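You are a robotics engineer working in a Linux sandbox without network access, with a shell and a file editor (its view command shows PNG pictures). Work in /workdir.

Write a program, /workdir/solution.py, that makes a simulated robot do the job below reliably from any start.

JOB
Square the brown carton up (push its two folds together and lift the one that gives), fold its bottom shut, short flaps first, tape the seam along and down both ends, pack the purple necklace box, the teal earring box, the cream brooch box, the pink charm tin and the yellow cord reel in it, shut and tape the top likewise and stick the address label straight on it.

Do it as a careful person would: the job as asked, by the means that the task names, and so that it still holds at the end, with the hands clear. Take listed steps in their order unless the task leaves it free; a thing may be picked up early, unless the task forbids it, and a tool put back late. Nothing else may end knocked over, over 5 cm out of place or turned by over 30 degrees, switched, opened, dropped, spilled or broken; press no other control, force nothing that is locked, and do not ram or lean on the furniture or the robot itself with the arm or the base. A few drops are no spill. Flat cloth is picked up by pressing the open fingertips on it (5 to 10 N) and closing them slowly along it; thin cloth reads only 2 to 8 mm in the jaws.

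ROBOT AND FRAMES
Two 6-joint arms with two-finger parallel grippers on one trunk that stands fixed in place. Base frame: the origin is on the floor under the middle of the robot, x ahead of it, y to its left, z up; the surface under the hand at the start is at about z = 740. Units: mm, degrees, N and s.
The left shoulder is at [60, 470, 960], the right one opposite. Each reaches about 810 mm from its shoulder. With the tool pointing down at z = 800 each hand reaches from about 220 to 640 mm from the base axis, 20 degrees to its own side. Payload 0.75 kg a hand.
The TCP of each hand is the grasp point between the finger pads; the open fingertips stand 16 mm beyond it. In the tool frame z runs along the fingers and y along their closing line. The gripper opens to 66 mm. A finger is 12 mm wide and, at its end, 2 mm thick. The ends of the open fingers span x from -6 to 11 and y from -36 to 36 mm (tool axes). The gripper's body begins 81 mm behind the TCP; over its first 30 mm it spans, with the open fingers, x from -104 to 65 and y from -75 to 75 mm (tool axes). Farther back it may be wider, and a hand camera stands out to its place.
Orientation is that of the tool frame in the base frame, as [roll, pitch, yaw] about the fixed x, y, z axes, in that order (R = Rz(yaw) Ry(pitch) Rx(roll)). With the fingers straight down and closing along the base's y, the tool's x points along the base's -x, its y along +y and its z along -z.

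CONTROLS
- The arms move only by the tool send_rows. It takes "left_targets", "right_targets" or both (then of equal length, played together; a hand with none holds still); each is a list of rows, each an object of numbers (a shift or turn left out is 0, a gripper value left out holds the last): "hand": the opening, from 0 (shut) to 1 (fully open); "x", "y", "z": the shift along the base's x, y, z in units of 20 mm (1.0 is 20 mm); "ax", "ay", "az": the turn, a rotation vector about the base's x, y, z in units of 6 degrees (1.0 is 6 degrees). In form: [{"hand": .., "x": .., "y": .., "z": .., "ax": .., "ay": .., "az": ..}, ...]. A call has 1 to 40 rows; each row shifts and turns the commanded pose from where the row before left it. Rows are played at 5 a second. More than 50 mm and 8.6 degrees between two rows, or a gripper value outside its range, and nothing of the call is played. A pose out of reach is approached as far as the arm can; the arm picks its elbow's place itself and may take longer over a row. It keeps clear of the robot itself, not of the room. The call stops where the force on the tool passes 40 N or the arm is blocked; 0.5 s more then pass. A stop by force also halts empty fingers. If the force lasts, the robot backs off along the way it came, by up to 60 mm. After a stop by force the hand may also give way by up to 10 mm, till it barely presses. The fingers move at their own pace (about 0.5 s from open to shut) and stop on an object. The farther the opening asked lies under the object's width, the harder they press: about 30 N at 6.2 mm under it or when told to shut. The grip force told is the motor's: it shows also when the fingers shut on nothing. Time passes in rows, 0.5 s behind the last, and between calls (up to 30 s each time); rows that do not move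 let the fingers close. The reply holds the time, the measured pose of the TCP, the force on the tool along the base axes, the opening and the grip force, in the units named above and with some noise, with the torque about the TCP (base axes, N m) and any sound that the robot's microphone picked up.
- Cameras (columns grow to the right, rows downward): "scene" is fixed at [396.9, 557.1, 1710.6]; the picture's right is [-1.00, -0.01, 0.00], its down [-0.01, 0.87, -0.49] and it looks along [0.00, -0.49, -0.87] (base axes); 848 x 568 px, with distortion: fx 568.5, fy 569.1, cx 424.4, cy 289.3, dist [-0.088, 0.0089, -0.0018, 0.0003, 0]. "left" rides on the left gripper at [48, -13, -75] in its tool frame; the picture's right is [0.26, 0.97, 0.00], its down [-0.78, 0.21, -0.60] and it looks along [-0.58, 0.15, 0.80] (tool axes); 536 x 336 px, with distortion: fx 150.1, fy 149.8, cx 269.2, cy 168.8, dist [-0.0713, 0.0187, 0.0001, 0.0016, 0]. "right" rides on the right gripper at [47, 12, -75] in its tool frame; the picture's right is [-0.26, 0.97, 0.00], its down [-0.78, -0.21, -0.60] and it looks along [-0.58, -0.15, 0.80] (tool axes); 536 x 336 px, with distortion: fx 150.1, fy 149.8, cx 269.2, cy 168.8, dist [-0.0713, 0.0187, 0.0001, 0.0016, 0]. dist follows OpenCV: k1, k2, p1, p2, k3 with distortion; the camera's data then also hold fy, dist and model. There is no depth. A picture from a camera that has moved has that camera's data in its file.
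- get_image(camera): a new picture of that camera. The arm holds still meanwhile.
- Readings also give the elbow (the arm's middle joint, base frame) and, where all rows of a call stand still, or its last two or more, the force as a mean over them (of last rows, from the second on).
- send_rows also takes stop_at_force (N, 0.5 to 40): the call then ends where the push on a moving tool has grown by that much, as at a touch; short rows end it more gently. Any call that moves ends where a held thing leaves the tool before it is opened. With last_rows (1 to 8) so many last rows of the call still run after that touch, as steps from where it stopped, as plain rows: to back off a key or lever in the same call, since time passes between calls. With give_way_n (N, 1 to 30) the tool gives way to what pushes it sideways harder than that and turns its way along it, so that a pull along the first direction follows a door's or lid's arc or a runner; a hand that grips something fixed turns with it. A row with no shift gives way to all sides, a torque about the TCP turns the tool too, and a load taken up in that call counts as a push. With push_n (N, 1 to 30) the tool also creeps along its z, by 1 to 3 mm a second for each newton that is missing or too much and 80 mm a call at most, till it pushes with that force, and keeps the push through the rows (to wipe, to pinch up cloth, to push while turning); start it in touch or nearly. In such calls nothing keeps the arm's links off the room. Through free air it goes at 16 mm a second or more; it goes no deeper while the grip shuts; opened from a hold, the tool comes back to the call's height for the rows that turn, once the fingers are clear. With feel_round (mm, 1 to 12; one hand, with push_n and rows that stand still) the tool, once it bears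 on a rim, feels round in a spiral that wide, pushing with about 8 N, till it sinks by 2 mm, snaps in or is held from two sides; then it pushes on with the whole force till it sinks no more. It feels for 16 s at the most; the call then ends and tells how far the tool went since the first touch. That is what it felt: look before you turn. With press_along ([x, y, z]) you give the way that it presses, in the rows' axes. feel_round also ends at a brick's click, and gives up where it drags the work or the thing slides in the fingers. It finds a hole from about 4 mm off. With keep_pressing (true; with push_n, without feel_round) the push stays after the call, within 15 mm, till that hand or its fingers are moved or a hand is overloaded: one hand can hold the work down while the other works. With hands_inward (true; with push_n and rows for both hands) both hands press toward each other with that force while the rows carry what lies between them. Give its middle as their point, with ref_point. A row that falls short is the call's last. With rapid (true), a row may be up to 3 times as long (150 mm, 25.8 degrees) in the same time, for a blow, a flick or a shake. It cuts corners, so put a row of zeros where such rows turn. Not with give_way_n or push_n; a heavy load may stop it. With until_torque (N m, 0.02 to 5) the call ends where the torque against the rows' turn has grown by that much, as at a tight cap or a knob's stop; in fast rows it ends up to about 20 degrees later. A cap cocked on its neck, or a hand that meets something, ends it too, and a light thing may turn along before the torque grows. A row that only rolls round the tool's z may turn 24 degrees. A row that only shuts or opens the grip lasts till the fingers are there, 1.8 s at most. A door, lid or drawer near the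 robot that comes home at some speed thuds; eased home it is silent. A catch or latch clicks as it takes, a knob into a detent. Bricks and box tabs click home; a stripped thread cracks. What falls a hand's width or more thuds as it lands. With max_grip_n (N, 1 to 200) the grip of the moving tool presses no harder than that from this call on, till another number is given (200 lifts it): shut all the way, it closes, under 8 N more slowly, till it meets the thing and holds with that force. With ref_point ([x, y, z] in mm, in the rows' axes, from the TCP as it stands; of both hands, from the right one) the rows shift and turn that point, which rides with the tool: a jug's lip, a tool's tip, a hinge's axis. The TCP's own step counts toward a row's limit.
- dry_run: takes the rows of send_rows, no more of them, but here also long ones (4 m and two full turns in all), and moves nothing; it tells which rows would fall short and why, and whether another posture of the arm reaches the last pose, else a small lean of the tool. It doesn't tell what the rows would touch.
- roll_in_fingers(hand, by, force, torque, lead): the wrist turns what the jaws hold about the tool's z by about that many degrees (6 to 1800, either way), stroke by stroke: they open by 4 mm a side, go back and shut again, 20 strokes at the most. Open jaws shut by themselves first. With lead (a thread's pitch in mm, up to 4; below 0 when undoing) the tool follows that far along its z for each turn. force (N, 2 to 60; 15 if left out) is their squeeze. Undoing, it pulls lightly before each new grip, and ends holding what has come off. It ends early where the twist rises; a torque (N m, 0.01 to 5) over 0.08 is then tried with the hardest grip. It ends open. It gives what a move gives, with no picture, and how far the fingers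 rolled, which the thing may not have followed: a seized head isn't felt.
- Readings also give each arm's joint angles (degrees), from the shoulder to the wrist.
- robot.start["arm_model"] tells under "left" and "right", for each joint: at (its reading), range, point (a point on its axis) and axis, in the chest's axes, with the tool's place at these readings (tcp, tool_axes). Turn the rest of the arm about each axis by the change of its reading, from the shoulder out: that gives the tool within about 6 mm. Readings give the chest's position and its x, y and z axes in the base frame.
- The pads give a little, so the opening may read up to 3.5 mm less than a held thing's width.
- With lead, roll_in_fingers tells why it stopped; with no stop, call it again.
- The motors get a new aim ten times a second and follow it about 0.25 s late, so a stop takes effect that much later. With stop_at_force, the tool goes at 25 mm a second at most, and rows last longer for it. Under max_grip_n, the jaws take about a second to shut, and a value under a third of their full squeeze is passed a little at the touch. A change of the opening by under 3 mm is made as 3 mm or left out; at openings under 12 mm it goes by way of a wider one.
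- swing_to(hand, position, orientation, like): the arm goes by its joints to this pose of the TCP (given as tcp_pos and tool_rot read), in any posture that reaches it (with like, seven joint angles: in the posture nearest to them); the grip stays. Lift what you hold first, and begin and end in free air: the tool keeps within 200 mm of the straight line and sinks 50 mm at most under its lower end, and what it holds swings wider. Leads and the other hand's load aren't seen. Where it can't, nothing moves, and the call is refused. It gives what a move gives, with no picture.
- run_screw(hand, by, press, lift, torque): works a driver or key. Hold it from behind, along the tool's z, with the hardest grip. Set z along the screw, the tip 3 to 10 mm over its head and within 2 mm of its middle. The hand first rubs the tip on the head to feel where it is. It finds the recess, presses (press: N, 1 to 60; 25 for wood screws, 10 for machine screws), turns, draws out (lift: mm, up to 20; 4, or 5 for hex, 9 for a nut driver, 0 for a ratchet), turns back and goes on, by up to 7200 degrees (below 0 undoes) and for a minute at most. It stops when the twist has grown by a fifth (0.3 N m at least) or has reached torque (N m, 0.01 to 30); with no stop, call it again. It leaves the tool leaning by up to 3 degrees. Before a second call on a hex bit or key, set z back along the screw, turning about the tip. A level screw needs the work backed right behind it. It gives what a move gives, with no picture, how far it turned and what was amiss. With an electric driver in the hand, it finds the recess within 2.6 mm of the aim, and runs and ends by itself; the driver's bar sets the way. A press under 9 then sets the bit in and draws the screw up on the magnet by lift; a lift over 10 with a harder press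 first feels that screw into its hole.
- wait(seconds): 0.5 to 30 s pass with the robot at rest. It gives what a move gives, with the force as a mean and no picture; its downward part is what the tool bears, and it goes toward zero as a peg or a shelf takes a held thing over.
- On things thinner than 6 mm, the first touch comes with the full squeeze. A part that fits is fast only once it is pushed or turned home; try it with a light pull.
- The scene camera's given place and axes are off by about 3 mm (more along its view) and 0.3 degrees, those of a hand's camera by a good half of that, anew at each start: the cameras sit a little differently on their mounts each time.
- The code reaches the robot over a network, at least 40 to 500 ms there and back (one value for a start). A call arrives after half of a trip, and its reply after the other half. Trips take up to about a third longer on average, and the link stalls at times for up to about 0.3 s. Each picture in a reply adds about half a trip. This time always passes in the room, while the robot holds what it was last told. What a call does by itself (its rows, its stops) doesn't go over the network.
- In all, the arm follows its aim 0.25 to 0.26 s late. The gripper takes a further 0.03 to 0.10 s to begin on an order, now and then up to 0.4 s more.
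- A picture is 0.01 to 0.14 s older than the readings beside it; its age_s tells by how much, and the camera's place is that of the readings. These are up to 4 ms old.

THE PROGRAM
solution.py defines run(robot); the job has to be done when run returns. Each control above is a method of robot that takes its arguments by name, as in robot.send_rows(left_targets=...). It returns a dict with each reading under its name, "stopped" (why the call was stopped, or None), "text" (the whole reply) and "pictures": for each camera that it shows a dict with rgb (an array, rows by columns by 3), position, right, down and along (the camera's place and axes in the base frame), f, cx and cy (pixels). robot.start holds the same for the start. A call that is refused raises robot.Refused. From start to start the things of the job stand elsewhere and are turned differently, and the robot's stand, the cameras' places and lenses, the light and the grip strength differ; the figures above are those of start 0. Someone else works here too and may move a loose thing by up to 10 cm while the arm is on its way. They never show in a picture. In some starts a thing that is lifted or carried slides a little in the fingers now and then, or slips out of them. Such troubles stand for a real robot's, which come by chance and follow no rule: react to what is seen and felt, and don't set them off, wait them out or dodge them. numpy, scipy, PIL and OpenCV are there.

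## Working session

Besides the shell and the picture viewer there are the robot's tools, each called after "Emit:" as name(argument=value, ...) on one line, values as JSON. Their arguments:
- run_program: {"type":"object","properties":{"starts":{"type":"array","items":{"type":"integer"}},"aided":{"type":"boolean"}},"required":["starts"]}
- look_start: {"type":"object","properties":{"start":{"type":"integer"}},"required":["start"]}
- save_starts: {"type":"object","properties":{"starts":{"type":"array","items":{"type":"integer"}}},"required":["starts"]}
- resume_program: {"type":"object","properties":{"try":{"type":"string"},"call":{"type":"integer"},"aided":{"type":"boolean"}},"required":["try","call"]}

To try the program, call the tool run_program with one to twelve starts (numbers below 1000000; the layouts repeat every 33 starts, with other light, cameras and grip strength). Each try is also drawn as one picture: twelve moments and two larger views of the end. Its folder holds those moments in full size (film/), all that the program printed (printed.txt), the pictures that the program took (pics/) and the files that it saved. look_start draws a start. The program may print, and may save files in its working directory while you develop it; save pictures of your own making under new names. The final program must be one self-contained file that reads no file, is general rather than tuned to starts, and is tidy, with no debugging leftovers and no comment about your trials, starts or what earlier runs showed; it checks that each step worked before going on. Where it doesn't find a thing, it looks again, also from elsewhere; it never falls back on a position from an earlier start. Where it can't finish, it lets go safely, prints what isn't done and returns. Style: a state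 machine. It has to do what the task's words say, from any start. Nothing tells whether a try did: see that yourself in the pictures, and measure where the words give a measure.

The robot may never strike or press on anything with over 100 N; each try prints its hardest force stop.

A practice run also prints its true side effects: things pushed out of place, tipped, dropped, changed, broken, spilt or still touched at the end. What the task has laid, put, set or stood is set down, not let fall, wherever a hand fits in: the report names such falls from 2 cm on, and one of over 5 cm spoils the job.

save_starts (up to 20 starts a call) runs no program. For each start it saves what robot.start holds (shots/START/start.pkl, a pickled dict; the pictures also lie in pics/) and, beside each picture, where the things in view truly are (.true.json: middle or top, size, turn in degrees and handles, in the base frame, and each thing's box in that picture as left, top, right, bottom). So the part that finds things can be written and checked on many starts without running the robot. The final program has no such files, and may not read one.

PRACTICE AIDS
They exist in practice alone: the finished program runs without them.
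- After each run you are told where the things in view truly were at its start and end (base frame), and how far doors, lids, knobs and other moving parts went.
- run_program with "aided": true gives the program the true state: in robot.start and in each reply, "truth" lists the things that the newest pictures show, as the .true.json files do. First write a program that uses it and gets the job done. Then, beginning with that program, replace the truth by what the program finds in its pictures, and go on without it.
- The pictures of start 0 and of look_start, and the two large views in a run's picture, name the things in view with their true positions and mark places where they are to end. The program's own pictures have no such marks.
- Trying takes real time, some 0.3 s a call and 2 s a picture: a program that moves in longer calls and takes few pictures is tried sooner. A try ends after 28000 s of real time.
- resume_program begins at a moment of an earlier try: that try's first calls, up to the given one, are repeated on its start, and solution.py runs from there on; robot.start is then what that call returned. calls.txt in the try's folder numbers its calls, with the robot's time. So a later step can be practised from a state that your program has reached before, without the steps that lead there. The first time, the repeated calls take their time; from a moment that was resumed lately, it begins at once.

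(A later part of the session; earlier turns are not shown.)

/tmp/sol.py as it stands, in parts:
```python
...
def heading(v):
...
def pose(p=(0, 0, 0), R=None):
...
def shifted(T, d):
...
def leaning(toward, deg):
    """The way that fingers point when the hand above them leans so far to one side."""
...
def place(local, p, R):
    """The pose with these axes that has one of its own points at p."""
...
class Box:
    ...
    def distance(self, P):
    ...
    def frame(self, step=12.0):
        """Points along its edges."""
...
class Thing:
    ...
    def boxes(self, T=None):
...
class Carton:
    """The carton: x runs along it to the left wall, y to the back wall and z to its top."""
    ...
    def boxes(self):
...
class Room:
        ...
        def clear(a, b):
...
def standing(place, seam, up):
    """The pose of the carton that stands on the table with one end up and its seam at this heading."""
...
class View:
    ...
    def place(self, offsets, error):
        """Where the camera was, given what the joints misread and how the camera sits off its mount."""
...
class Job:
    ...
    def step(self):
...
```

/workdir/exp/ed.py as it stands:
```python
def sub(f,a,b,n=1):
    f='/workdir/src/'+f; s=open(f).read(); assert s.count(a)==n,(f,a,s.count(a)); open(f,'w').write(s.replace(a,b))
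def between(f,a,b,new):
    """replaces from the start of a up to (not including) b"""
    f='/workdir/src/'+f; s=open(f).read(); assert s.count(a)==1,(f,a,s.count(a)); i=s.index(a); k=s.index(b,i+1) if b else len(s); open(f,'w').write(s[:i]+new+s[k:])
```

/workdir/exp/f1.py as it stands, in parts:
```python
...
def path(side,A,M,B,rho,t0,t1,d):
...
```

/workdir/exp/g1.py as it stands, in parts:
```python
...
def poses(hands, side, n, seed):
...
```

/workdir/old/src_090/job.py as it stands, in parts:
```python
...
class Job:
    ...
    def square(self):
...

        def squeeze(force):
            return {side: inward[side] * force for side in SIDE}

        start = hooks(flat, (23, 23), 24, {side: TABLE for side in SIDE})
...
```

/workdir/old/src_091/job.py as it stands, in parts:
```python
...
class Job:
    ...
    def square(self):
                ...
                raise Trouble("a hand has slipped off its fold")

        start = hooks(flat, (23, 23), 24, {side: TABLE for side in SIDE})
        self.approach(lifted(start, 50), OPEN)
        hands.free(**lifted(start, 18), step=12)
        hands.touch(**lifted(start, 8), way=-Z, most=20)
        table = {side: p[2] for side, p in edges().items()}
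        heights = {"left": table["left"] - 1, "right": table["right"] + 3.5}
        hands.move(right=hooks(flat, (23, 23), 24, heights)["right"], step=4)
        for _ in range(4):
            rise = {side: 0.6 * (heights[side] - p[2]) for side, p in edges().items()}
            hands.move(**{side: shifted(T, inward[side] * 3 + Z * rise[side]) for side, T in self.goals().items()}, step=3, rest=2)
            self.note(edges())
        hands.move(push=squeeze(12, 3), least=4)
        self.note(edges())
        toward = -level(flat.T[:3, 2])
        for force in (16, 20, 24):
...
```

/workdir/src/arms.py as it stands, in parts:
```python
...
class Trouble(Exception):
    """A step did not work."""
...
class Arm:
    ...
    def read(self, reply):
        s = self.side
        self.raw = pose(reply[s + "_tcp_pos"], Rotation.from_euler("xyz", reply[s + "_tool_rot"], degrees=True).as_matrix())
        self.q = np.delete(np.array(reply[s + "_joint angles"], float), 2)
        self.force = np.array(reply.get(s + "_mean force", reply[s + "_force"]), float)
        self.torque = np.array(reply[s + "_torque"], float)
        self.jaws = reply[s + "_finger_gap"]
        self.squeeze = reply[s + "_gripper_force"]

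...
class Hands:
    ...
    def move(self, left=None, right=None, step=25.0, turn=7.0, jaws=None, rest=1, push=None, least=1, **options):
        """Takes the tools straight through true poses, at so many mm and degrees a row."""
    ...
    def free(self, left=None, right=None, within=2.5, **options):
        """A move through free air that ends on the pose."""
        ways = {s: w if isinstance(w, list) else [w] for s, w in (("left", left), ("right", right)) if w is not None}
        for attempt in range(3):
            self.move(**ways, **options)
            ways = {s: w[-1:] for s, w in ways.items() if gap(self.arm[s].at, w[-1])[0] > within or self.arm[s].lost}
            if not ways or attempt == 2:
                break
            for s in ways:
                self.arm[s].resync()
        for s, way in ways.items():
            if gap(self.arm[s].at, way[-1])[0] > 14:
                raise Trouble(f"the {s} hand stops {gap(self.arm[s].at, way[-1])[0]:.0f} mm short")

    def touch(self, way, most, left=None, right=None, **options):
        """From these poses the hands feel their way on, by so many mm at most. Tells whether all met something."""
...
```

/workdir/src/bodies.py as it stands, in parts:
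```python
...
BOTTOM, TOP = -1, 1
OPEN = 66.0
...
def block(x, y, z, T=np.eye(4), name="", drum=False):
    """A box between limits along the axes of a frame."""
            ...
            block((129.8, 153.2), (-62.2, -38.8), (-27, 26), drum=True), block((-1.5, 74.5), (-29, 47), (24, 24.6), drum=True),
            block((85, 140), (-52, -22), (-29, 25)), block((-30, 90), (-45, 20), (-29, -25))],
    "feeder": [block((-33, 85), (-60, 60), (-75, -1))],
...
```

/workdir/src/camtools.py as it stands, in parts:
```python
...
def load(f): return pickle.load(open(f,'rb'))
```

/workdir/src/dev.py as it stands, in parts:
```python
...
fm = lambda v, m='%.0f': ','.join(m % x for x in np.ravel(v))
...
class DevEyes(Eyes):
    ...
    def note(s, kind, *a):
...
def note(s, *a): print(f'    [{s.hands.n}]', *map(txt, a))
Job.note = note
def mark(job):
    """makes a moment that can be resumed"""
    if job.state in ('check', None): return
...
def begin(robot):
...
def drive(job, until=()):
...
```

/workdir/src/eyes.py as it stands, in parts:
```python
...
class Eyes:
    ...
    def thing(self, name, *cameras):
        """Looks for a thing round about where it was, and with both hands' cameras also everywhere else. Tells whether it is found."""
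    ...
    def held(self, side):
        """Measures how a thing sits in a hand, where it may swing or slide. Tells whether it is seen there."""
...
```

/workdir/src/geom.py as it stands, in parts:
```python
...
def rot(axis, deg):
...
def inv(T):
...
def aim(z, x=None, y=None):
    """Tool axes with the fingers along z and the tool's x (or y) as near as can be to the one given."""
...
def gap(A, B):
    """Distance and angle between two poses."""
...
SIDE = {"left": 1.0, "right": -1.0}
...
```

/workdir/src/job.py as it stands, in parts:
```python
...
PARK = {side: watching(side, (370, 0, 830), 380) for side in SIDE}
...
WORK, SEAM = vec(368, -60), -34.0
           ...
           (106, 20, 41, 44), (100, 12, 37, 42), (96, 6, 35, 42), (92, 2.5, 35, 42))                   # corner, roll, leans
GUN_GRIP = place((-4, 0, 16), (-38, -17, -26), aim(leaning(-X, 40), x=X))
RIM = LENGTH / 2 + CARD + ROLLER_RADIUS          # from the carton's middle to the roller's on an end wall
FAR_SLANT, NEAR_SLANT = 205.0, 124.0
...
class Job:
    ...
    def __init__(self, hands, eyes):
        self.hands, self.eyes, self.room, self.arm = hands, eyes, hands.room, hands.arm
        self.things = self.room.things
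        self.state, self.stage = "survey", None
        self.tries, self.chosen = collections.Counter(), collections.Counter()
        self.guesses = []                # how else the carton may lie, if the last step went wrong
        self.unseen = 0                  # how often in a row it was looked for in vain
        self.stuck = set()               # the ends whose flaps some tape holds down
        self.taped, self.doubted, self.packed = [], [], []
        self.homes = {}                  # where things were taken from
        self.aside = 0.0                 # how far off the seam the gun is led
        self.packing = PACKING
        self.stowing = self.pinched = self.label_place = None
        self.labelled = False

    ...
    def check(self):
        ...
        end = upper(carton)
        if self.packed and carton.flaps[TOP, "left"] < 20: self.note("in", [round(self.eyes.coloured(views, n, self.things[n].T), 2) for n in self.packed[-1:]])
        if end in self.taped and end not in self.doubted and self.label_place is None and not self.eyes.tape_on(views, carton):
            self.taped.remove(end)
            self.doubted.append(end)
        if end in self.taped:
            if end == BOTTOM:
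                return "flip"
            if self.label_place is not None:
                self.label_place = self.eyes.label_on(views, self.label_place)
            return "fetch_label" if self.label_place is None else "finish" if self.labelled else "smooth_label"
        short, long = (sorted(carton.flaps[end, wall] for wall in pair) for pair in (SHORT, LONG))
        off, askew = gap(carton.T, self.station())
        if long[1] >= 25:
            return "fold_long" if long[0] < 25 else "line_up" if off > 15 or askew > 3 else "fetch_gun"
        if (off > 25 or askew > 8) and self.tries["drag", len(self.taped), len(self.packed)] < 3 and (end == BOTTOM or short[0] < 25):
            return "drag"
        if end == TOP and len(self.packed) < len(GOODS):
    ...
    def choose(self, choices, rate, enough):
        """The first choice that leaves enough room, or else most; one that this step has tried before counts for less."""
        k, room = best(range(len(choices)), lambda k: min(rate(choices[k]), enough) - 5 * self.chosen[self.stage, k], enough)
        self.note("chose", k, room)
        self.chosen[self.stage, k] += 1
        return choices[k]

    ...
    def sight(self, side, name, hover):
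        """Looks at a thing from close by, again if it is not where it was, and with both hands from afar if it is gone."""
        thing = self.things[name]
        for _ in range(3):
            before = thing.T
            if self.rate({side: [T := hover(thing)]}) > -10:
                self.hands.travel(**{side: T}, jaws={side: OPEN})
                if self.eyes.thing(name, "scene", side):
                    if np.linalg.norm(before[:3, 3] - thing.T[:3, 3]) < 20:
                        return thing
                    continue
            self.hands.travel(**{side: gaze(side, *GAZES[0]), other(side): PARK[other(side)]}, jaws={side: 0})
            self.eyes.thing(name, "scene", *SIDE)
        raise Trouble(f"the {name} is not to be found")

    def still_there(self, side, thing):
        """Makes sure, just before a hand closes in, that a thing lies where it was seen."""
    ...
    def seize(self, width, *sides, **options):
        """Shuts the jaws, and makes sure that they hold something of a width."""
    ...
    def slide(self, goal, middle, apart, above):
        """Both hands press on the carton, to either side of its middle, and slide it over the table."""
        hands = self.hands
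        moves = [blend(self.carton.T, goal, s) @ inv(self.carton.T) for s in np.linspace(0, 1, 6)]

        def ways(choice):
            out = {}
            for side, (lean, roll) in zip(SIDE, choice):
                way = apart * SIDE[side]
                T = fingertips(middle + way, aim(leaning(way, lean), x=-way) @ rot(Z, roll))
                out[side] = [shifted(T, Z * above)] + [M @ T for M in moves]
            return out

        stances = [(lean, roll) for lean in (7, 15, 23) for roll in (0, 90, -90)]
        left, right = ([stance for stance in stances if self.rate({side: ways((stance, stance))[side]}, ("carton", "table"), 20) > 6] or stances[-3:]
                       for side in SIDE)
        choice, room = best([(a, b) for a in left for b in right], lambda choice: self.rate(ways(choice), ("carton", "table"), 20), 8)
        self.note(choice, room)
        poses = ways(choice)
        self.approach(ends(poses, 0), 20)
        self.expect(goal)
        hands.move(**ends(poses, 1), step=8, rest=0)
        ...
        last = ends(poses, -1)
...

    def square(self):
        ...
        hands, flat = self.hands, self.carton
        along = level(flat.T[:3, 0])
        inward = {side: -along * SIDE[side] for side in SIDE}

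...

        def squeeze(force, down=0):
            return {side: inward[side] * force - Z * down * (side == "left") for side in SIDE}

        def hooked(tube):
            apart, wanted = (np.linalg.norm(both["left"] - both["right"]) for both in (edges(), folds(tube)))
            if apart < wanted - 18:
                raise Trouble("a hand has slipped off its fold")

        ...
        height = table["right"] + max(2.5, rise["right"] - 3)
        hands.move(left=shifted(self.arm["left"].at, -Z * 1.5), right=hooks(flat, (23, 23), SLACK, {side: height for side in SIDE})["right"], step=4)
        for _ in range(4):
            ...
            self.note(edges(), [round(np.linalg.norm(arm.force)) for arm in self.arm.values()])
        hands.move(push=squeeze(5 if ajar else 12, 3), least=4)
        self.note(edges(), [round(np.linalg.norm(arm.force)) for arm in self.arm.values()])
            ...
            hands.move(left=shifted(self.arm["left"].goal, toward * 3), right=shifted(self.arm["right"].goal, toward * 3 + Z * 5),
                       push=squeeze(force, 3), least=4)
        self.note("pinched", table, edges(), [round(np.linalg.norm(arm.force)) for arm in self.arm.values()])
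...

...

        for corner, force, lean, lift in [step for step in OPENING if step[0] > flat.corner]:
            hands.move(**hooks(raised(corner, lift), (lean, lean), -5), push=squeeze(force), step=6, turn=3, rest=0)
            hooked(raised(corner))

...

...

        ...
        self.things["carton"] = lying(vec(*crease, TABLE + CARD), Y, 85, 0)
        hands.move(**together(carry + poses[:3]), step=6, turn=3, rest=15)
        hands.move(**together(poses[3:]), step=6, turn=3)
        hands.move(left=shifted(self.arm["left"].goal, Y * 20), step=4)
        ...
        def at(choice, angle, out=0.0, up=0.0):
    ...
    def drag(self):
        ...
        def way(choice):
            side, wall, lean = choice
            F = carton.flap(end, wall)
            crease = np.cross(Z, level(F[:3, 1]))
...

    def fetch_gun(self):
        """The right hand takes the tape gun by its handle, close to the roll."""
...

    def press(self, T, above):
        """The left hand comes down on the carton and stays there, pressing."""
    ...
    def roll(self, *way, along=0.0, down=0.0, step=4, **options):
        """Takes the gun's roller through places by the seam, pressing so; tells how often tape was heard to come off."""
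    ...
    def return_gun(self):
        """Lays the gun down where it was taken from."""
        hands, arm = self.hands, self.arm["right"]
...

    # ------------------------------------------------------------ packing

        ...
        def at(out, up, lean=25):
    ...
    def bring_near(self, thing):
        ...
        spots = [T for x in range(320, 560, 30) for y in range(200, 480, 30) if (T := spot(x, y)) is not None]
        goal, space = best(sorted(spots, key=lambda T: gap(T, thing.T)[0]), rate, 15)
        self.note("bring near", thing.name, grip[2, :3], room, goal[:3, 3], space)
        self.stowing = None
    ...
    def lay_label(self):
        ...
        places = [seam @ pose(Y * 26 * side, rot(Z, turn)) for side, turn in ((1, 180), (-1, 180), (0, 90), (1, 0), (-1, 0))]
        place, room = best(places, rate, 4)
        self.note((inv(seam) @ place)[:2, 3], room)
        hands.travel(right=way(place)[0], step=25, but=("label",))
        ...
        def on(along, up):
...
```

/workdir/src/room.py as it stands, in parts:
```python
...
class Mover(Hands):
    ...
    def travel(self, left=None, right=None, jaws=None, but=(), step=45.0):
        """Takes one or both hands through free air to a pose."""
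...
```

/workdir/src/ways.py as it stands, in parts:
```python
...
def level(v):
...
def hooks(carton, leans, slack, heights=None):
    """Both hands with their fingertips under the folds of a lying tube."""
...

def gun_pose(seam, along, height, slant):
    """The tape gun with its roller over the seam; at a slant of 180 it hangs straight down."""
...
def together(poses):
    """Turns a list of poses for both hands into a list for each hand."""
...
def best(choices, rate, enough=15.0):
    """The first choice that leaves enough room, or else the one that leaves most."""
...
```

```bash
cd /workdir; grep -n "" runs/104_start18/log.txt | sed -n '/\[207\]/,$p' | cut -c1-170 | head -40; cd src; cat > /tmp/guns.py <<'E'
import sys; sys.path[:0]=['/workdir/src','/workdir/exp']
from dev import *
import glob
for n in range(33):
    f=f'/workdir/layouts/{n}.pkl'
    if not os.path.exists(f): continue
    th=pickle.load(open(f,'rb')); g=th['gun']
    out=[]
    for y in (-60,-50,-40):
        c=Carton(standing((368,y),SEAM,BOTTOM),90)
        P=np.vstack([b.frame() for b in c.boxes()])
        out.append(min(b.distance(P).min() for b in g.boxes()))
    print(n, fm(g.T[:2,3]), '%.0f'%heading(g.T[:3,0]), fm(out))
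E
python3 /tmp/guns.py; cat mock.py
```

```text
36:[207] t=399 fetch_gun
37:    [212] chose 0 7
38:    [226] STOP stopped in row 8 (right hand): the held thing left the tool; the commanded pose is now the
39:fetch_gun: stopped in row 8 (right hand): the held thing left the tool; the commanded pose is now the measured one
40:[227] t=430 recover
41:    [238] c=366,-55,867 yaw=145 th=87 fl=50,93,45,92 off=8/0 0.27 
42:    [246] c=367,-54,867 yaw=145 th=87 fl=49,95,49,92 off=1/0 0.30 
43:[247] t=460 fetch_gun
44:    [252] gun ERR -2,0,0 moved 34 0.089
45:    [256] chose 5 -5.4
46:  [263] SHORT | R p=339,-222,823 e=-0,2,53 r=-0,-0,-0 F=-5,-7,6 j=66
47:fetch_gun: the right hand stops 53 mm short
48:[264] t=481 recover
49:    [274] c=366,-55,867 yaw=145 th=87 fl=50,95,49,94 off=1/0 0.29 
50:    [281] c=367,-54,867 yaw=145 th=87 fl=49,95,49,92 off=1/0 0.31 
51:[282] t=507 fetch_gun
52:    [287] chose 3 -6.8
53:  [294] SHORT | R p=337,-227,825 e=-1,1,55 r=-0,0,-0 F=-1,-4,6 j=66
54:fetch_gun: the right hand stops 55 mm short
55:[295] t=525 recover
56:    [305] c=366,-54,867 yaw=145 th=86 fl=49,94,50,92 off=1/0 0.25 
57:    [313] c=367,-54,867 yaw=145 th=87 fl=49,95,49,92 off=1/0 0.30 
58:[314] t=552 fetch_gun
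59:    [319] chose 1 -8.6
60:  [326] SHORT | R p=334,-234,829 e=-2,-1,59 r=-0,-0,-0 F=2,4,6 j=66
61:fetch_gun: the right hand stops 59 mm short
62:[327] t=570 recover
63:    [337] c=366,-54,867 yaw=145 th=87 fl=49,94,49,93 off=1/0 0.26 
64:    [345] c=367,-54,867 yaw=145 th=87 fl=49,94,49,92 off=1/0 0.29 
65:[346] t=597 fetch_gun
66:    [351] chose 5 -10.2
67:  [358] SHORT | R p=342,-222,820 e=2,2,50 r=-0,-0,-0 F=-2,-6,6 j=66
68:fetch_gun: the right hand stops 50 mm short
69:[359] t=615 recover
70:    [369] c=365,-54,867 yaw=145 th=86 fl=49,93,50,91 off=2/0 0.25 
71:    [377] c=367,-54,867 yaw=145 th=87 fl=49,95,49,92 off=2/0 0.29 
72:[378] t=643 fetch_gun
73:    [383] chose 3 -12.2
74:  [390] SHORT | R p=335,-229,826 e=-3,-0,56 r=-0,-0,0 F=-3,-5,5 j=66
75:fetch_gun: the right hand stops 56 mm short
0 455,-292 -3 70,78,87
2 459,-286 5 63,71,80
3 480,-246 -12 49,57,66
4 510,-357 0 154,162,170
5 460,-299 10 71,79,88
6 463,-286 8 64,71,80
7 418,-317 -1 76,86,95
8 489,-295 -1 94,101,108
9 471,-293 6 75,83,91
10 468,-307 1 88,96,105
11 556,-276 -5 86,96,106
12 487,-258 -9 64,72,81
13 428,-347 8 102,112,122
14 434,-241 0 15,23,31
15 496,-258 -6 70,77,86
16 469,-314 1 94,102,111
17 443,-275 -7 52,60,69
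18 417,-243 0 6,15,24
19 468,-305 4 85,93,101
20 434,-286 2 52,60,70
21 463,-308 0 85,94,103
22 478,-306 10 87,95,103
23 463,-311 0 88,97,105
"""A kinematic stand-in for the robot, to check reach and clearance offline."""
from dev import *
class MockHands(Mover):
    n = 0; rows = 0
    def __init__(s, start):
        s.robot = None; s.reply = dict(start, text=''); s.arm = {side: Arm(side, start) for side in SIDE}; s.room = Room(s.arm); s.worst = {}; s.heard = collections.Counter()
    def play(s, joints, jaws, **o):
        for side, v in jaws.items(): s.arm[side].opening = v
        s.n += 1; s.rows += len(next(iter(joints.values()))) + 3
        for side, run in joints.items():
            a = s.arm[side]; Q = np.array([q for q, p in run])
            s.keep('ease ' + side[0], s.room.ease(side, Q))
            s.keep('jump ' + side[0], 40 - np.abs(np.diff(np.vstack([a.aimed, Q]), axis=0)).max())
            names = {}
            for b in s.room.boxes(('carton', 'table')): names.setdefault(b.name, []).append(b)
            s.keep('self ' + side[0], s.room.clearance(side, Q, []).min())
            for n, bs in names.items(): s.keep(n + ' ' + side[0], s.room.clearance(side, Q, bs, most=20).min() if s.room.clearance(side, Q, [], most=20).min() >= 20 else 99)
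            o = other(side); Qo = [q for q, p in joints[o]] if o in joints else [s.arm[o].aimed] * len(Q)
            s.keep('arms', min(s.room.clearance(side, Q[i], body(s.arm[o], Qo[i]))[0] for i in range(0, len(Q), 2)))
        for side, run in joints.items():
            a = s.arm[side]; a.aimed = run[-1][0].copy(); a.q = a.aimed.copy(); a.raw = forward(side, a.q)[0]; a.push = run[-1][1]
            a.jaws = a.opening; a.force = 0 * Z; a.lost = False
        s.heard.update(rip=3, snap=1)
    def touch(s, way, most, left=None, right=None, **o): return s.move(left=left, right=right) or True
    def keep(s, k, v): s.worst[k] = min(s.worst.get(k, 99), v)
    def show(s, *a, **k): pass
class MockEyes:
    def __init__(s, hands, truth): s.hands = hands; s.things = hands.room.things; s.truth = truth
    def look(s, *a): return [0]
    def survey(s, views):
        if 'carton' in s.truth: s.things.update(s.truth); return
        s.things.update(true_things(s.truth)); s.things['carton'] = carton_true(s.truth); s.things['easel'] = Thing('easel', pose((690, -50, TABLE)))
    def carton(s, *a, **k): return s.things['carton']
    def thing(s, *a): return True
    def held(s, *a, **k): return True
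    def tape_on(s, *a): return True
    def hanging(s, *a): return None
    def coloured(s, *a): return 0
    def label_on(s, v, T): return T
Job.seize = lambda s, w, *sides, **o: s.hands.grip(**{h: w for h in sides})
def layout(n):
    if os.path.exists(f'/workdir/layouts/{n}.pkl'): return pickle.load(open(f'/workdir/layouts/{n}.pkl', 'rb'))
    out = json.load(open(f'/workdir/layouts/{n}.json'))
    out.setdefault('red tape gun', dict(centre=[440, -305, 769], yaw=0))
    out.setdefault('brown carton', dict(centre=[457,46,742],yaw=-100))
    if 'grey project board' not in out:
        t=out['purple necklace box']; out['grey project board']=dict(centre=list(vec(*t['centre'][:2],745)+rot(Z,t['yaw'])@vec(5.3,-105.3,0)),yaw=t['yaw']+3)
    return out
def mock(n, until=('finish',), verbose=True, limit=8):
    hands = MockHands(pickle.load(open(f'/workdir/shots/{n}/start.pkl', 'rb'))); job = Job(hands, MockEyes(hands, layout(n))); job.note = (lambda *a: print('     ', *map(txt, a))) if 'NOTE' in os.environ else lambda *a: None
    seen = collections.Counter()
    while job.state and job.state not in until:
        hands.worst = {}; st = job.state; t = time.time(); r0 = hands.rows
        job.stage = st, len(job.taped), len(job.packed); job.tries[job.stage] += 1
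        try: job.state = getattr(job, st)()
        except Trouble as e: print(n, st, 'TROUBLE', e); break
        seen[st] += 1
        if st != 'check' and seen[st] > 9: print(n, st, 'LOOP'); break
        bad = {k: round(v) for k, v in hands.worst.items() if v < (limit if k[:4] != 'ease' else 2) and not ('goods' in st and k[:-2] in GOODS and v > -11) and k[:-2] not in dict(fetch_gun=['gun'], fetch_label=['label', 'feeder']).get(st, ())}
        if verbose or bad: print(n, st, bad, '%.1fs cpu, %.0f s' % (time.time() - t, (hands.rows - r0) / 5) if verbose else '')
    return job
if __name__ == '__main__':
    for n in eval(sys.argv[1]): mock(n, sys.argv[2].split(',') if len(sys.argv) > 2 else ('finish',), len(sys.argv) > 3)
```

```bash
cd /workdir; sed -n '222,228p' runs/104_start18/calls.txt | cut -c1-250; grep -h "moved [0-9]*" runs/104_*/log.txt runs/09[23]_*/log.txt | awk '{for(i=1;i<=NF;i++) if($i=="moved"){split($(i+1),a,"/"); if(a[1]+0>25) print}}' | cut -c1-120 | head -30
```

```text
222 421.7 s send_rows
223 422.9 s send_rows
224 424.7 s send_rows
225 426.3 s send_rows
226 428.9 s send_rows
227 429.7 s send_rows
228 431.3 s send_rows
    [252] gun ERR -2,0,0 moved 34 0.089
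    [489] charm tin ERR 195,-616,-10 moved 646 0.031
    [813] label ERR -8,-312,75 moved 96 0.050
    [817] label ERR 96,-422,75 moved 152 0.053
    [826] label ERR 90,-305,75 moved 117 0.049
    [848] label ERR -8,-304,75 moved 98 0.052
    [852] label ERR 96,-422,75 moved 157 0.053
    [861] label ERR 91,-298,75 moved 124 0.071
    [883] label ERR -8,-309,75 moved 99 0.056
    [887] label ERR 96,-422,75 moved 153 0.053
    [896] label ERR 85,-301,75 moved 121 0.056
    [536] charm tin ERR 0,0,0 moved 76 0.069
```

```bash
cd /workdir/src; cat > /tmp/e1.py <<'E'
from ed import *
sub('bodies.py','block((-30, 90), (-45, 20), (-29, -25))','block((-40, 90), (-30, 26), (-29, -25))')
# squaring
sub('job.py','''        hands.move(left=shifted(self.arm["left"].at, -Z * 1.5), right=hooks(''','''        hands.move(right=hooks(''')
sub('job.py','''        def squeeze(force, down=0):
            return {side: inward[side] * force - Z * down * (side == "left") for side in SIDE}
''','''        def squeeze(force):
            return {side: inward[side] * force for side in SIDE}
''')
sub('job.py','squeeze(5 if ajar else 12, 3)','squeeze(5 if ajar else 12)')
sub('job.py','push=squeeze(force, 3)','push=squeeze(force)')
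sub('job.py','''            if apart < wanted - 18:
''','''            if apart < wanted - 18 or hands.heard["thud"] > thuds:
''')
sub('job.py','''        along = level(flat.T[:3, 0])
        inward''','''        along, thuds = level(flat.T[:3, 0]), hands.heard["thud"]
        inward''')
sub('job.py','''        hands.move(**together(carry + poses[:3]), step=6, turn=3, rest=15)
''','''        hands.move(**together(carry), step=6, turn=3, rest=0)
        hooked(there)
        hands.move(**together(poses[:3]), step=6, turn=3, rest=15)
        hooked(tubes[2])
''')
# gun
sub('job.py','''GUN_GRIP = place((-4, 0, 16), (-38, -17, -26), aim(leaning(-X, 40), x=X))
''','''GUN_GRIP = by_handle(-38, 40)
''')
sub('ways.py','''def gun_pose(''','''def by_handle(along, lean):
    """The hand round the handle of the lying gun, in its frame."""
    return place((-4, 0, 16), (along, -17, -26), aim(leaning(-X, lean), x=X))


def gun_pose(''')
between('job.py','    def fetch_gun(self):','    def press(self','''    def gun_place(self):
        """The place nearest to the gun's own where it is clear of the carton, and the hand can lean back over it."""
        gun, home = self.things["gun"], self.homes["gun"]
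        places = [shifted(home, (x, y, 0)) @ pose(R=rot(Z, -turn * heading(home[:3, 0]))) for x in range(-60, 130, 10) for y in range(-120, 70, 10)
                  for turn in (0, 1)]
        places.sort(key=lambda T: np.dot(gap(T, home), (1, 1)))

        def rate(T):
            space = self.room.space(gun.boxes(T), ("gun",))
            return space - 100 if space < 20 else self.room_at_gun(T @ GUN_GRIP)

        return best(places, rate, 7)[0]

    def room_at_gun(self, grip):
        return self.rate({"right": [grip]}, ("gun", "table"), OPEN)

    def sight_gun(self):
        return self.sight("right", "gun", lambda gun: shifted(gun.T @ GUN_GRIP, Z * 130))

    def take_gun(self, gun, grip):
        """The right hand shuts round the gun's handle, just above the plate that the gun lies on."""
        hands, arm = self.hands, self.arm["right"]
        hands.travel(right=shifted(grip, Z * 70), jaws={"right": OPEN})
        self.still_there("right", gun)
        self.homes.setdefault("gun", gun.T @ self.astray)
        hands.free(right=shifted(grip, Z * 12), step=12, within=4)
        hands.touch(-Z, 21, right=shifted(grip, Z * 6))
        hands.move(right=shifted(arm.at, Z * max(1.5, grip[2, 3] + 4 - arm.at[2, 3])), step=4)
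        self.seize(20, "right")
        self.note("gun", arm.jaws, arm.at[2, 3] - grip[2, 3])

    def leave_gun(self, T):
        """Lets go of the gun, and sees how far it lies from its own place."""
        hands, arm, gun = self.hands, self.arm["right"], self.things["gun"]
        gun.T, arm.load, arm.weight = T, None, 0.0
        hands.grip(right=OPEN)
        hands.move(right=shifted(arm.goal, Z * 130))
        if self.eyes.thing("gun", "scene", "right"):
            self.astray = inv(gun.T) @ self.homes.pop("gun")
        self.note("astray", *gap(self.astray, np.eye(4)))

    def fetch_gun(self):
        """The right hand takes the tape gun by its handle, close to the roll."""
        hands, arm, gun = self.hands, self.arm["right"], self.sight_gun()
        T = self.choose([gun.T @ pose(Y * aside) for aside in (0, 5, -5, 10, -10)], lambda T: self.room_at_gun(T @ GUN_GRIP), 7)
        if self.room_at_gun(T @ GUN_GRIP) < 3 and self.tries[self.stage] < 4:
            return "shift_gun"
        self.take_gun(gun, T @ GUN_GRIP)
        arm.load, arm.hold = gun, inv(arm.at) @ T
        hands.move(right=shifted(arm.goal, Z * 40), step=8, rest=0)
        arm.weight = 4.0
        hands.move(right=shifted(arm.goal, Z * 120), step=12)
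        if not self.eyes.held("right"):
            raise Trouble("the gun does not sit right in the hand")
        return "hold_flaps"

    def shift_gun(self):
        """Drags the gun, with the hand upright, to where it can be picked up or, after the taping, back to its own place."""
        gun = self.sight_gun()
        home = gun.T @ self.astray if "gun" not in self.homes else self.homes["gun"]
        goal = home if TOP in self.taped else self.gun_place(home)
        grip = self.choose([by_handle(-52, lean) for lean in (10, 0, 20, -10, 30)],
                           lambda grip: min(self.room_at_gun(T @ grip) for T in (gun.T, goal)), 7)
        self.take_gun(gun, gun.T @ grip)
        self.hands.move(right=shifted(goal @ inv(gun.T) @ self.arm["right"].goal, Z * 3), step=6, turn=3)
        self.leave_gun(goal)
        return "check"

''')
sub('job.py','''    def gun_place(self):''','''    def gun_place(self, home):''')
sub('job.py','''        gun, home = self.things["gun"], self.homes["gun"]
        places''','''        places''')
sub('job.py','self.room.space(gun.boxes(T), ("gun",))','self.room.space(self.things["gun"].boxes(T), ("gun",))')
sub('job.py','''        home = gun.T @ self.astray if "gun" not in self.homes else self.homes["gun"]
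''','''        home = self.homes.get("gun", gun.T @ self.astray)
''')
between('job.py','''        """Lays the gun down where it was taken from."""''','''    # ------------------------------------------------------------ packing''','''        """Lays the gun down at its own place, or as near to it as there is room."""
        hands, arm = self.hands, self.arm["right"]
        goal = self.gun_place(self.homes["gun"])
        down = goal @ GUN_GRIP
        hands.travel(left=PARK["left"], right=shifted(down, Z * 80), step=25)
        self.eyes.held("right")
        hands.free(right=shifted(down, Z * 30), step=12, within=4)
        arm.weight = 2.0
        hands.touch(-Z, 24, right=shifted(down, Z * 9))
        hands.move(right=shifted(arm.at, Z * 1.5), step=4)
        self.leave_gun(goal)
        return "check"

''')
sub('job.py','''        self.aside = 0.0                 # how far''','''        self.astray = np.eye(4)          # from where the gun lies to its own place
        self.aside = 0.0                 # how far''')
sub('job.py','''            if self.label_place is not None:
                self.label_place = self.eyes''','''            if np.dot(gap(self.astray, np.eye(4)), (1, 1)) > 42 and self.tries["shift_gun", len(self.taped), len(self.packed)] < 2:
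                return "shift_gun"
            if self.label_place is not None:
                self.label_place = self.eyes''')
sub('room.py','for attempt in range(3):\n            order','for _ in range(3):\n            order')
sub('arms.py','''        self.torque = np.array(reply[s + "_torque"], float)
''','')
E
PYTHONPATH=../exp python3 /tmp/e1.py; cat ../build.py; sed -n 1,294p eyes.py
```

```text
"""Joins src/*.py into one file without the development notes."""
import re, sys, ast
out = ['''"""Squares a carton up, folds and tapes its bottom, packs five things in it, shuts and tapes its top and labels it.

Lengths are in mm, angles in degrees and forces in N; a pose is a 4 x 4 matrix in the base frame.
"""
''']
for name in 'geom bodies arms room ways sight edges eyes job'.split():
    text = open(f'/workdir/src/{name}.py').read()
    lines = [l for l in text.split('\n') if not re.match(r'from \w+ import \*', l) and 'self.note(' not in l]
    out.append('\n'.join(lines).strip('\n') + '\n\n\n')
code = ''.join(out).rstrip('\n') + '\n'
tree = ast.parse(code)
names = [n.id for n in ast.walk(tree) if isinstance(n, ast.Name) and isinstance(n.ctx, ast.Load)]
names += [n.attr for n in ast.walk(tree) if isinstance(n, ast.Attribute) and isinstance(n.ctx, ast.Load)] + [n.value for n in ast.walk(tree) if isinstance(n, ast.Constant) and isinstance(n.value, str)]
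for n in ast.walk(tree):
    if isinstance(n, (ast.FunctionDef, ast.ClassDef)) and n.name not in names and n.name not in ('run', '__init__'): print('unused', n.name)
    if isinstance(n, ast.Attribute) and isinstance(n.ctx, ast.Store) and n.attr not in names: print('unused attr', n.attr)
    if isinstance(n, ast.FunctionDef):
        used = {m.id for m in ast.walk(n) if isinstance(m, ast.Name) and isinstance(m.ctx, ast.Load)}
        made = {m.id for m in ast.walk(n) if isinstance(m, ast.Name) and isinstance(m.ctx, ast.Store)} | {a.arg for a in n.args.args}
        if made - used - {'_', 'self'}: print('unused in', n.name, made - used - {'_', 'self'})
tops = [m.id for n in tree.body if isinstance(n, ast.Assign) for t in n.targets for m in ast.walk(t) if isinstance(m, ast.Name) and isinstance(m.ctx, ast.Store)] + [n.name for n in tree.body if hasattr(n, 'name')]
print('unused', [t for t in tops if t not in names], 'twice', {t for t in tops if tops.count(t) > 1}, len(code.split('\n')), 'lines, longest', max(map(len, code.split('\n'))))
open(sys.argv[1] if len(sys.argv) > 1 else '/workdir/solution.py', 'w').write(code)
from edges import *

# ---------------------------------------------------------------- finding things

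# A tint is how the logarithm of a colour differs from the table's: in brightness, in red less green, and in green less blue.
TINTING = np.array([[1 / 3, 1, 0], [1 / 3, -1, 1], [1 / 3, 0, -1]])
RED, WHITE, BROWN, DARK = (-0.55, 0.7, -0.14), (0.23, -0.12, -0.19), (-0.24, 0.06, 0.06), (-0.78, -0.13, -0.25)
TOPS = ((-0.41, 0.2, -0.49), (-0.34, -0.69, -0.23), WHITE, WHITE, DARK)
TIN_LID = block((-19, 19), (-19, 19), (17.5, 18), drum=True)
MARKS = {name: [(TIN_LID if name == "charm tin" else SHAPES[name][0], tint)] for name, tint in zip(GOODS, TOPS)}
MARKS.update(carton=[(Box(np.eye(4), (LENGTH + WIDTH, HEIGHT + 2 * FLAP, 8)), BROWN)],
             gun=[(SHAPES["gun"][0], RED), (SHAPES["gun"][3], RED)],
             label=[(SHAPES["label"][0], WHITE), (block((60, 82), (-55, 55), (-1, 0)), DARK)],
             board=[(SHAPES["board"][0], (-0.27, -0.09, -0.24))])
OUTLINES = dict(SHAPES, gun=SHAPES["gun"][:4], board=[Box(np.eye(4), (180, 290, 11))], easel=SHAPES["easel"][:1])
OUTLINES["charm tin"] = SHAPES["charm tin"] + [TIN_LID]
HEIGHTS = dict(carton=6.0, gun=29.0, label=75.0, board=5.5)       # of the middles of things above the table
CELL = 4.0
SHADE = 0.6                      # a thing may be in shadow, so looking darker counts for less
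EVERYWHERE = vec(180, -700), vec(780, 560)


def likeness(views, P, tint, others=()):
    """How like a tint the pictures show some points to be, from 0 to 1, and how well they show them past some boxes."""
    total, weights = np.zeros(P.shape[:-1]), np.full(P.shape[:-1], 0.01)
    for view in views:
        uv, way = view.project(P), view.T[:3, 3] - P
        off = ((view.sample(view.log, uv) - view.table) @ TINTING - tint) / (vec(0.13, 0.05, 0.05) + 0.25 * np.abs(tint))
        off[..., 0] = np.maximum(off[..., 0], off[..., 0] * SHADE)
        far = np.linalg.norm(way, axis=-1)
        weight = view.sees(uv) * np.minimum(view.f[0] / far, 0.7) * (np.maximum(way[..., 2], 0) / far) ** 2
        for box in others:
            weight *= ~box.hides(view.T[:3, 3], P)
        total, weights = total + weight * np.exp(-0.5 * (off * off).sum(-1)), weights + weight
    return total / weights, weights


def stencil(box, turn):
    """Weights that add up a map inside the footprint of a turned box, less what lies just round it."""
    size = math.ceil((np.linalg.norm(box.T[:2, 3]) + np.linalg.norm(box.half[:2]) + 14) / CELL)
    steps = np.arange(-size, size + 1) * CELL
    P = np.dstack([*np.meshgrid(steps, steps), np.zeros((len(steps),) * 2)]) @ rot(Z, turn) + Z * box.T[2, 3]
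    distance = box.distance(P)
    inside, ring = distance < 0, (distance > 2) & (distance < 14)
    return inside / inside.sum() - 0.7 * ring / ring.sum()


def spot(views, name, height, area, taken, last=()):
    """The few poses at which the colours of a thing are best seen in an area, each with its score; where it was last has a lead."""
    xs, ys = (np.arange(a, b, CELL) for a, b in zip(*area))
    P = np.dstack([*np.meshgrid(xs, ys), np.zeros((len(ys), len(xs)))])
    marks = MARKS[name]
    turns = range(0, 360 if len(marks) > 1 else 1 if marks[0][0].drum else 180, 10)
    scores = 0
    for box, tint in marks:
        like = likeness(views, P + Z * (height + box.T[2, 3] + box.half[2]), tint)[0]
        for other in taken:
            like[other.distance(P + Z * other.T[2, 3]) < 0] = 0
        scores = scores + np.array([cv2.filter2D(like, -1, stencil(box, turn), borderType=cv2.BORDER_CONSTANT) for turn in turns]) / len(marks)
    out = [(T.copy(), 1.4 * scores[:, np.linalg.norm(P[..., :2] - T[:2, 3], axis=-1) < 6].max(initial=0.1)) for T in last]
    least = max(0.12, scores.max() / 2)
    for _ in range(3):
        k, row, column = np.unravel_index(scores.argmax(), scores.shape)
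        if scores.max() > least:
            out.append((pose(P[row, column] + Z * height, rot(Z, turns[k])), scores.max()))
        scores[:, np.linalg.norm(P - P[row, column], axis=-1) < marks[0][0].half[0] + 15] = 0
    return out


def flat_carton(T):
    """The flat carton on a footprint; the end toward the robot is to be its bottom."""
    along = T[:3, 0] * np.sign(T[1, 0])
    return Carton(pose(T[:3, 3], np.column_stack([along, Z, np.cross(along, Z)])))


def outline(name, T):
    return flat_carton(T).boxes() if name == "carton" else [part.moved(T) for part in OUTLINES[name]]


def stance(carton, x):
    """The carton slid over the table, and then perhaps with its corners and its upper flaps bent."""
    out = carton.copy(slid(carton.T, x), carton.corner + sum(x[3:4]))
    for wall, by in zip(WALLS, x[4:]):
        out.flaps[upper(carton), wall] += by
    return out.settled()


def read_flaps(views, carton, others):
    """The standing carton with each of its upper flaps at the angle that the pictures bear out best."""
    end = upper(carton)
    for wall in LONG + LONG[:1] + SHORT:
        if wall in SHORT and max(carton.flaps[end, over] for over in LONG) > 25:
            break
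        k, expected = 4 + list(carton.flaps).index((end, wall)), carton.flaps[end, wall]
        rest = carton.boxes()
        flap, scores = rest.pop(k), {}
        rest = [Box(box.T, 2 * box.half + 14) for box in rest]
        for angle in range(5 * round(min(expected, 0) / 5) - 15, 91 if wall in LONG else 116, 5):
            box = Box(carton.flap(end, wall, angle) @ pose(Z * FLAP / 2), 2 * flap.half)
            gains = Edges(views, lambda _: [box], np.zeros(0), rest + others, 12).gains(1.5)
            scores[angle] = (gains - 0.1).sum() - 0.04 * min(abs(angle - expected), 40)
        carton.flaps[end, wall] = max(scores, key=scores.get)
    return carton


class Eyes:
    """Takes the pictures, and keeps the room's things where the pictures show them."""

    def __init__(self, hands):
        self.hands, self.arm, self.room, self.things = hands, hands.arm, hands.room, hands.room.things
        self.seats = unpack(0 * ERROR_SPREAD)[1]
        self.tables = {}

    def look(self, *cameras):
        if set(cameras) & set(SIDE):
            self.hands.call("wait", seconds=0.5)
        return [self.toned(self.take(camera)) for camera in cameras]

    def take(self, camera):
        return View(camera, self.hands.call("get_image", camera=camera)["pictures"][camera], self.arm, self.seats[camera])

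    def toned(self, view):
        """Notes in a picture what colour the table has in it."""
        P = np.stack(np.meshgrid(np.arange(250, 800, 12.0), np.arange(-660, 520, 12.0), TABLE), -1).reshape(-1, 3)
        for box in self.room.boxes(("table", "unknown")):
            P = P[~box.hides(view.T[:3, 3], P + Z)]
        uv = view.project(P)
        colours = view.sample(view.log, uv)[view.sees(uv)]
        if len(colours) > 150:
            self.tables[view.camera] = np.median(colours[colours.mean(1) >= np.median(colours.mean(1))], 0)
        view.table = self.tables.get(view.camera, np.log(vec(210, 170, 120)))
        return view

    def others(self, *names):
        return self.room.boxes(("table", "platform", "odds") + names)

    def around(self, name, margin):
        P = np.vstack([box.frame(100) for box in self.things[name].boxes()])[:, :2]
        return P.min(0) - margin, P.max(0) + margin

    def find(self, name, views, area=EVERYWHERE, least=0.025):
        """Looks for a thing in an area by its colours, and lays its edges on those in the pictures. Tells whether it is there."""
        others = self.others(name, "feeder" if name == "label" else name)
        height = TABLE + (HEIGHTS[name] if name in HEIGHTS else SHAPES[name][0].half[2] + 2 * HEIGHTS["board"])
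        top, found, last = least, None, [self.things[name].T] if name in self.things and name != "carton" else []
        for T, colour in spot(views, name, height, area, [box for box in others if name in GOODS and box.name != "board"], last):
            if name in GOODS and self.room.ground(SHAPES[name][0].moved(T)) == TABLE:
                T[2, 3] = TABLE + SHAPES[name][0].half[2]
            seen = fit(views, lambda x: outline(name, slid(T, x)), (12, 12, 10), others, 10 if name in GOODS else 14)
            if colour * seen.share > top:
                top, found = colour * seen.share, slid(T, seen.x)
        self.note("find", name, found, top)
        if found is not None:
            self.put(name, found)
        return found is not None

    def put(self, name, T):
        if name == "carton":
            self.things[name] = flat_carton(T)
            return
        for part in (name, "feeder")[:1 + (name == "label")]:
            self.things.setdefault(part, Thing(part, T)).T = T

    def survey(self, views):
        """Learns the robot's errors and the places of the things from many pictures. Gives the things that it does not find."""
        offsets, self.seats = unpack(calibrate(views))
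        for side, arm in self.arm.items():
            arm.offsets, arm.stand = offsets[side], np.eye(4)
        views = [self.toned(view) for view in views]
        starts = [pose((700, y, TABLE), rot(Z, turn)) for y in (-120, 0, 120) for turn in (-15, 0, 15)]
        seen, T = max(((fit(views, lambda x: outline("easel", slid(T, x)), (60, 70, 10), (), 30, 4), T) for T in starts), key=lambda pair: pair[0].score)
        self.note("easel", slid(T, seen.x)[:2, 3], heading(slid(T, seen.x)[:3, 0]), seen.share)
        self.put("easel", slid(T, seen.x))
        missing = [name for name in ("gun", "label", "carton", "board") if not self.find(name, views)]
        missing = missing or [name for name in GOODS if not (self.find(name, views, self.around("board", 0)) or self.find(name, views))]
        if not missing:
            self.level(views)
        return missing

    def level(self, views):
        """Finds how high the robot truly stands, and how it leans, from the heights of the things on the table."""
        names = GOODS + ("gun", "label", "carton")
        poses = [self.things[name].T for name in names]
        poses[-1] = pose(poses[-1][:3, 3], rot(Z, heading(poses[-1][:3, 0])))

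        def stand(x):
            return pose((400, 0, TABLE + x[0]), from_rotvec((x[1], x[2], 0))) @ pose((-400, 0, -TABLE))

        def moved(x):
            return [slid(T, by) for T, by in zip(poses, x[3:].reshape(-1, 3))]

        x = np.zeros(3 + 3 * len(names))
        for _ in range(2):
            x = polish(views, lambda x: [box for name, T in zip(names, moved(x)) for box in outline(name, T)], x,
                       np.diag(np.r_[0.1, 10, 10, np.full(3 * len(names), 0.05)]), self.things["feeder"].boxes(), 12,
                       lambda x: [stand(x) @ view.T for view in views])
        self.note("stand", x[:3])
        for name, T in zip(names, moved(x)):
            self.put(name, T)
        for arm in self.arm.values():
            arm.stand = stand(x)

    def thing(self, name, *cameras):
        """Looks for a thing round about where it was, and with both hands' cameras also everywhere else. Tells whether it is found."""
        views = self.look(*cameras)
        return self.find(name, views, self.around(name, 130), 0.035) or set(cameras) > set(SIDE) and self.find(name, views, least=0.05)

    def nearest(self, views, guesses, reach):
        """The one of some guesses at the carton that fits the pictures best when it is slid by up to reach."""
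        others = self.others("carton")
        starts = [guess.copy(shifted(guess.T, (x, y, 0))) for guess in guesses
                  for x, y in itertools.product(range(-reach, reach + 1, 40), repeat=2) if math.hypot(x, y) <= reach + 10]
        fits = [fit(views, lambda x: stance(start, x).boxes(), (25, 25, 12), others, 18) for start in starts]
        return max(((seen, stance(start, seen.x)) for seen, start in zip(fits, starts)), key=lambda pair: pair[0].score)[1]

    def carton(self, views, guesses, flaps):
        """The carton as some pictures show it, with or without its upper flaps measured; None if they don't show it."""
        others, top, found = self.others("carton"), 0.12, None
        for reach in (0, 120):
            carton, spread = self.nearest(views, guesses, reach), (5, 5, 2, 10)
            if flaps and carton.stands():
                carton, spread = read_flaps(views, carton, others), spread + (6, 6, 6, 6)
            seen = fit(views, lambda x: stance(carton, x).boxes(), spread, others, 12, 0 if carton.stands() else 1)
            if seen.share > top:
                top, found = seen.share, stance(carton, seen.x)
            if top > (0.22 if carton.stands() else 0.19) and gap(found.T, guesses[0].T)[0] < 14:
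                break
        self.note("carton", found, top, reach)
        return found

    def held(self, side):
        """Measures how a thing sits in a hand, where it may swing or slide. Tells whether it is seen there."""
        arm = self.arm[side]
        views, name, was = self.look("scene", side), arm.load.name, arm.at @ arm.hold
        others = self.others() + arm.load.boxes(was)[len(OUTLINES[name]):]
        pivot = pose(arm.at[:3, 3], was[:3, :3])
        if name == "gun":
            starts = [(0, 1), (0, 2)]
        else:
            starts = [(along, 1) for along in (0, 20, -20, 40, -40, 60, -60) if abs(along) < SHAPES[name][0].half[0]]
        top, found = 0.17 if name == "gun" else 0.08, None
        for along, wide in starts:
            def placed(x):
                return pivot @ nudge(x) @ inv(pivot) @ shifted(was, level(arm.at[:3, 0]) * along)

            seen = fit(views, lambda x: outline(name, placed(x)), wide * vec(8, 4, 5, 6, 8, 12), others, 6, 6)
            score = seen.share if name == "gun" else (seen.share + 0.1) * self.coloured(views, name, placed(seen.x)) * (1.2 if along == 0 else 1)
            if score > top:
                top, found = score, placed(seen.x)
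            if name == "gun" and top > 0.2:
                break
        self.note("held", name, found, top)
        if found is not None:
            arm.hold = inv(arm.at) @ found
        return found is not None

    def hanging(self, views, T, droop):
        """The pose of the label's pinched end, which may have turned and slid from this one; None if no label is seen there."""
        top, found = 0.05, None
        for turn in (0, 20, -20, 40, -40):
            def placed(x, bent=True):
                return T @ pose(PINCH + (x[0], x[1], 0), rot(Z, turn + x[2]) @ rot(Y, (droop + x[3]) * bent)) @ pose(-PINCH)

            seen = fit(views, lambda x: outline("label", placed(x)), (16, 24, 12, 8), (), 8, 5)
            score = (seen.share + 0.1) * self.coloured(views, "label", placed(seen.x))
            if score > top:
                top, found = score, placed(seen.x, False)
        self.note("hanging", found is not None and np.r_[apply(inv(T) @ found, PINCH)[:2] - PINCH[:2], heading((inv(T) @ found)[:3, 0])], top)
        return found

    def coloured(self, views, name, T):
        """How much of the top of a thing at a pose has its colour, as far as the pictures show it."""
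        box, tint = MARKS[name][0]
        steps = np.linspace(-0.7, 0.7, 9)
        P = apply(T @ box.T, np.array([(x, y, 1) for x in steps for y in steps]) * box.half)
        like, weights = likeness(views, P + Z, tint, self.others(name))
        return like @ weights / weights.sum()

    def label_on(self, views, T):
        """The pose of the label if it lies flat near a pose, else None."""
        seen = fit(views, lambda x: outline("label", slid(T, x)), (30, 25, 15), (), 10, 4)
        self.note("label", slid(T, seen.x), seen.share)
        return slid(T, seen.x) if seen.share > 0.15 and self.coloured(views, "label", slid(T, seen.x)) > 0.25 else None

    def tape_on(self, views, carton):
        """Whether a strip of another colour than the card runs all along the carton's seam."""
        P = apply(seam_frame(carton), np.stack(np.meshgrid(np.linspace(-95, 95, 11), (-45, -10, 10, 45), 0), -1)[:, :, 0])
        contrasts = []
        for view in views:
            uv = view.project(P)
            tints = view.sample(view.log, uv) @ TINTING
            contrasts.append(np.linalg.norm(tints[[1, 2]] - tints[[0, 3]], axis=-1).min(0) * view.sees(uv).all(0))
        self.note("tape", np.max(contrasts, 0) * 10)
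        return np.mean(np.max(contrasts, 0) > 0.12) > 0.8
```

```bash
cd /workdir/src; cat > /tmp/e2.py <<'E'
from ed import *
sub('job.py','''            return space - 100 if space < 20 else self.room_at_gun(T @ GUN_GRIP)

        return best(places, rate, 7)[0]''','''            return space - 100 if space < 20 else min(self.room_at_gun(T @ GUN_GRIP), 7) - sum(gap(T, home)) / 20

        return best(places, rate, 5.4)[0]''')
sub('job.py','np.dot(gap(T, home), (1, 1))','sum(gap(T, home))')
sub('job.py','np.dot(gap(self.astray, np.eye(4)), (1, 1))','sum(gap(self.astray, np.eye(4)))')
sub('job.py','''        k, room = best(range(len(choices)), lambda k: min(rate(choices[k]), enough) - 5 * self.chosen[self.stage, k], enough)
        self.note("chose", k, room)''','''        k = best(range(len(choices)), lambda k: min(rate(choices[k]), enough) - 5 * self.chosen[self.stage, k], enough)[0]
        self.note("chose", k, rate(choices[k]))''')
sub('job.py','''        choice, room = best([(a, b) for a in left for b in right], lambda choice: self.rate(ways(choice), ("carton", "table"), 20), 8)
        self.note(choice, room)
        poses = ways(choice)
''','''        poses = ways(best([(a, b) for a in left for b in right], lambda choice: self.rate(ways(choice), ("carton", "table"), 20), 8)[0])
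        self.note("slide", self.rate(poses, ("carton", "table"), 20))
''')
sub('job.py','''        goal, space = best(sorted(spots, key=lambda T: gap(T, thing.T)[0]), rate, 15)
        self.note("bring near", thing.name, grip[2, :3], room, goal[:3, 3], space)''','''        goal = best(sorted(spots, key=lambda T: gap(T, thing.T)[0]), rate, 15)[0]
        self.note("bring near", thing.name, grip[2, :3], room, goal[:3, 3], rate(goal))''')
sub('job.py','''            side, wall, lean = choice
            F =''','''            _, wall, lean = choice
            F =''')
sub('job.py','''        place, room = best(places, rate, 4)
        self.note((inv(seam) @ place)[:2, 3], room)''','''        place = best(places, rate, 4)[0]
        self.note((inv(seam) @ place)[:2, 3], rate(place))''')
sub('dev.py','Job.note = note\n','Job.note = note\nJob.astray = np.eye(4)\n')
E
PYTHONPATH=../exp python3 /tmp/e2.py; cd ..; python3 build.py /tmp/built.py; nproc; cd src; for n in 18 14 11 4 7 3; do (NOTE=1 python3 mock.py "[$n]" finish > /tmp/m$n.txt 2>&1 &) ; done; sleep 75; for n in 18 14 11 4 7 3; do echo == $n; grep -v "chose\|roll\|^      {" /tmp/m$n.txt | grep -i "gun\|astray\|TROUBLE\|Error\|LOOP\|^[0-9]" | cut -c1-150; done
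```

```text
unused [] twice set() 2481 lines, longest 161
2
== 18
== 14
== 11
== 4
== 7
== 3
```

```bash
sleep 30; for n in 18 14 11 4 7 3; do echo == $n; grep -v "chose\|roll\|^      {" /tmp/m$n.txt | grep -i "astray\|TROUBLE\|Error\|LOOP\|^[0-9]" | cut -c1-150; done; cd /workdir; cat > solution.py <<'E'
import sys; sys.path[:0]=['/workdir/src','/workdir/exp']
from vt import *
def run(robot):
    j=begin(robot); j.things['gun'].parts=SHAPES['gun']; j.tries.clear()
    drive(j,('hold_flaps',))
    j.state='return_gun'; j.step()
E
```

```text
== 18
== 14
== 11
11 survey {'ease r': 2} 
      astray 0.0 0.0
      astray 0.0 0.0
== 4
4 square {'board l': 8, 'earring box l': 4, 'brooch box l': 7} 
4 fetch_gun {'feeder r': 7} 
      astray 10.0 0.0
4 return_gun {'feeder r': 7} 
4 stand_upright {'ease l': 2, 'platform l': -2} 
4 stow_goods {'ease l': -2} 
4 stow_goods {'ease l': 2} 
4 stow_goods {'ease l': -2} 
      astray 10.0 0.0
4 return_gun {'feeder r': 7} 
== 7
      astray 0.0 0.0
      astray 0.0 0.0
== 3
```

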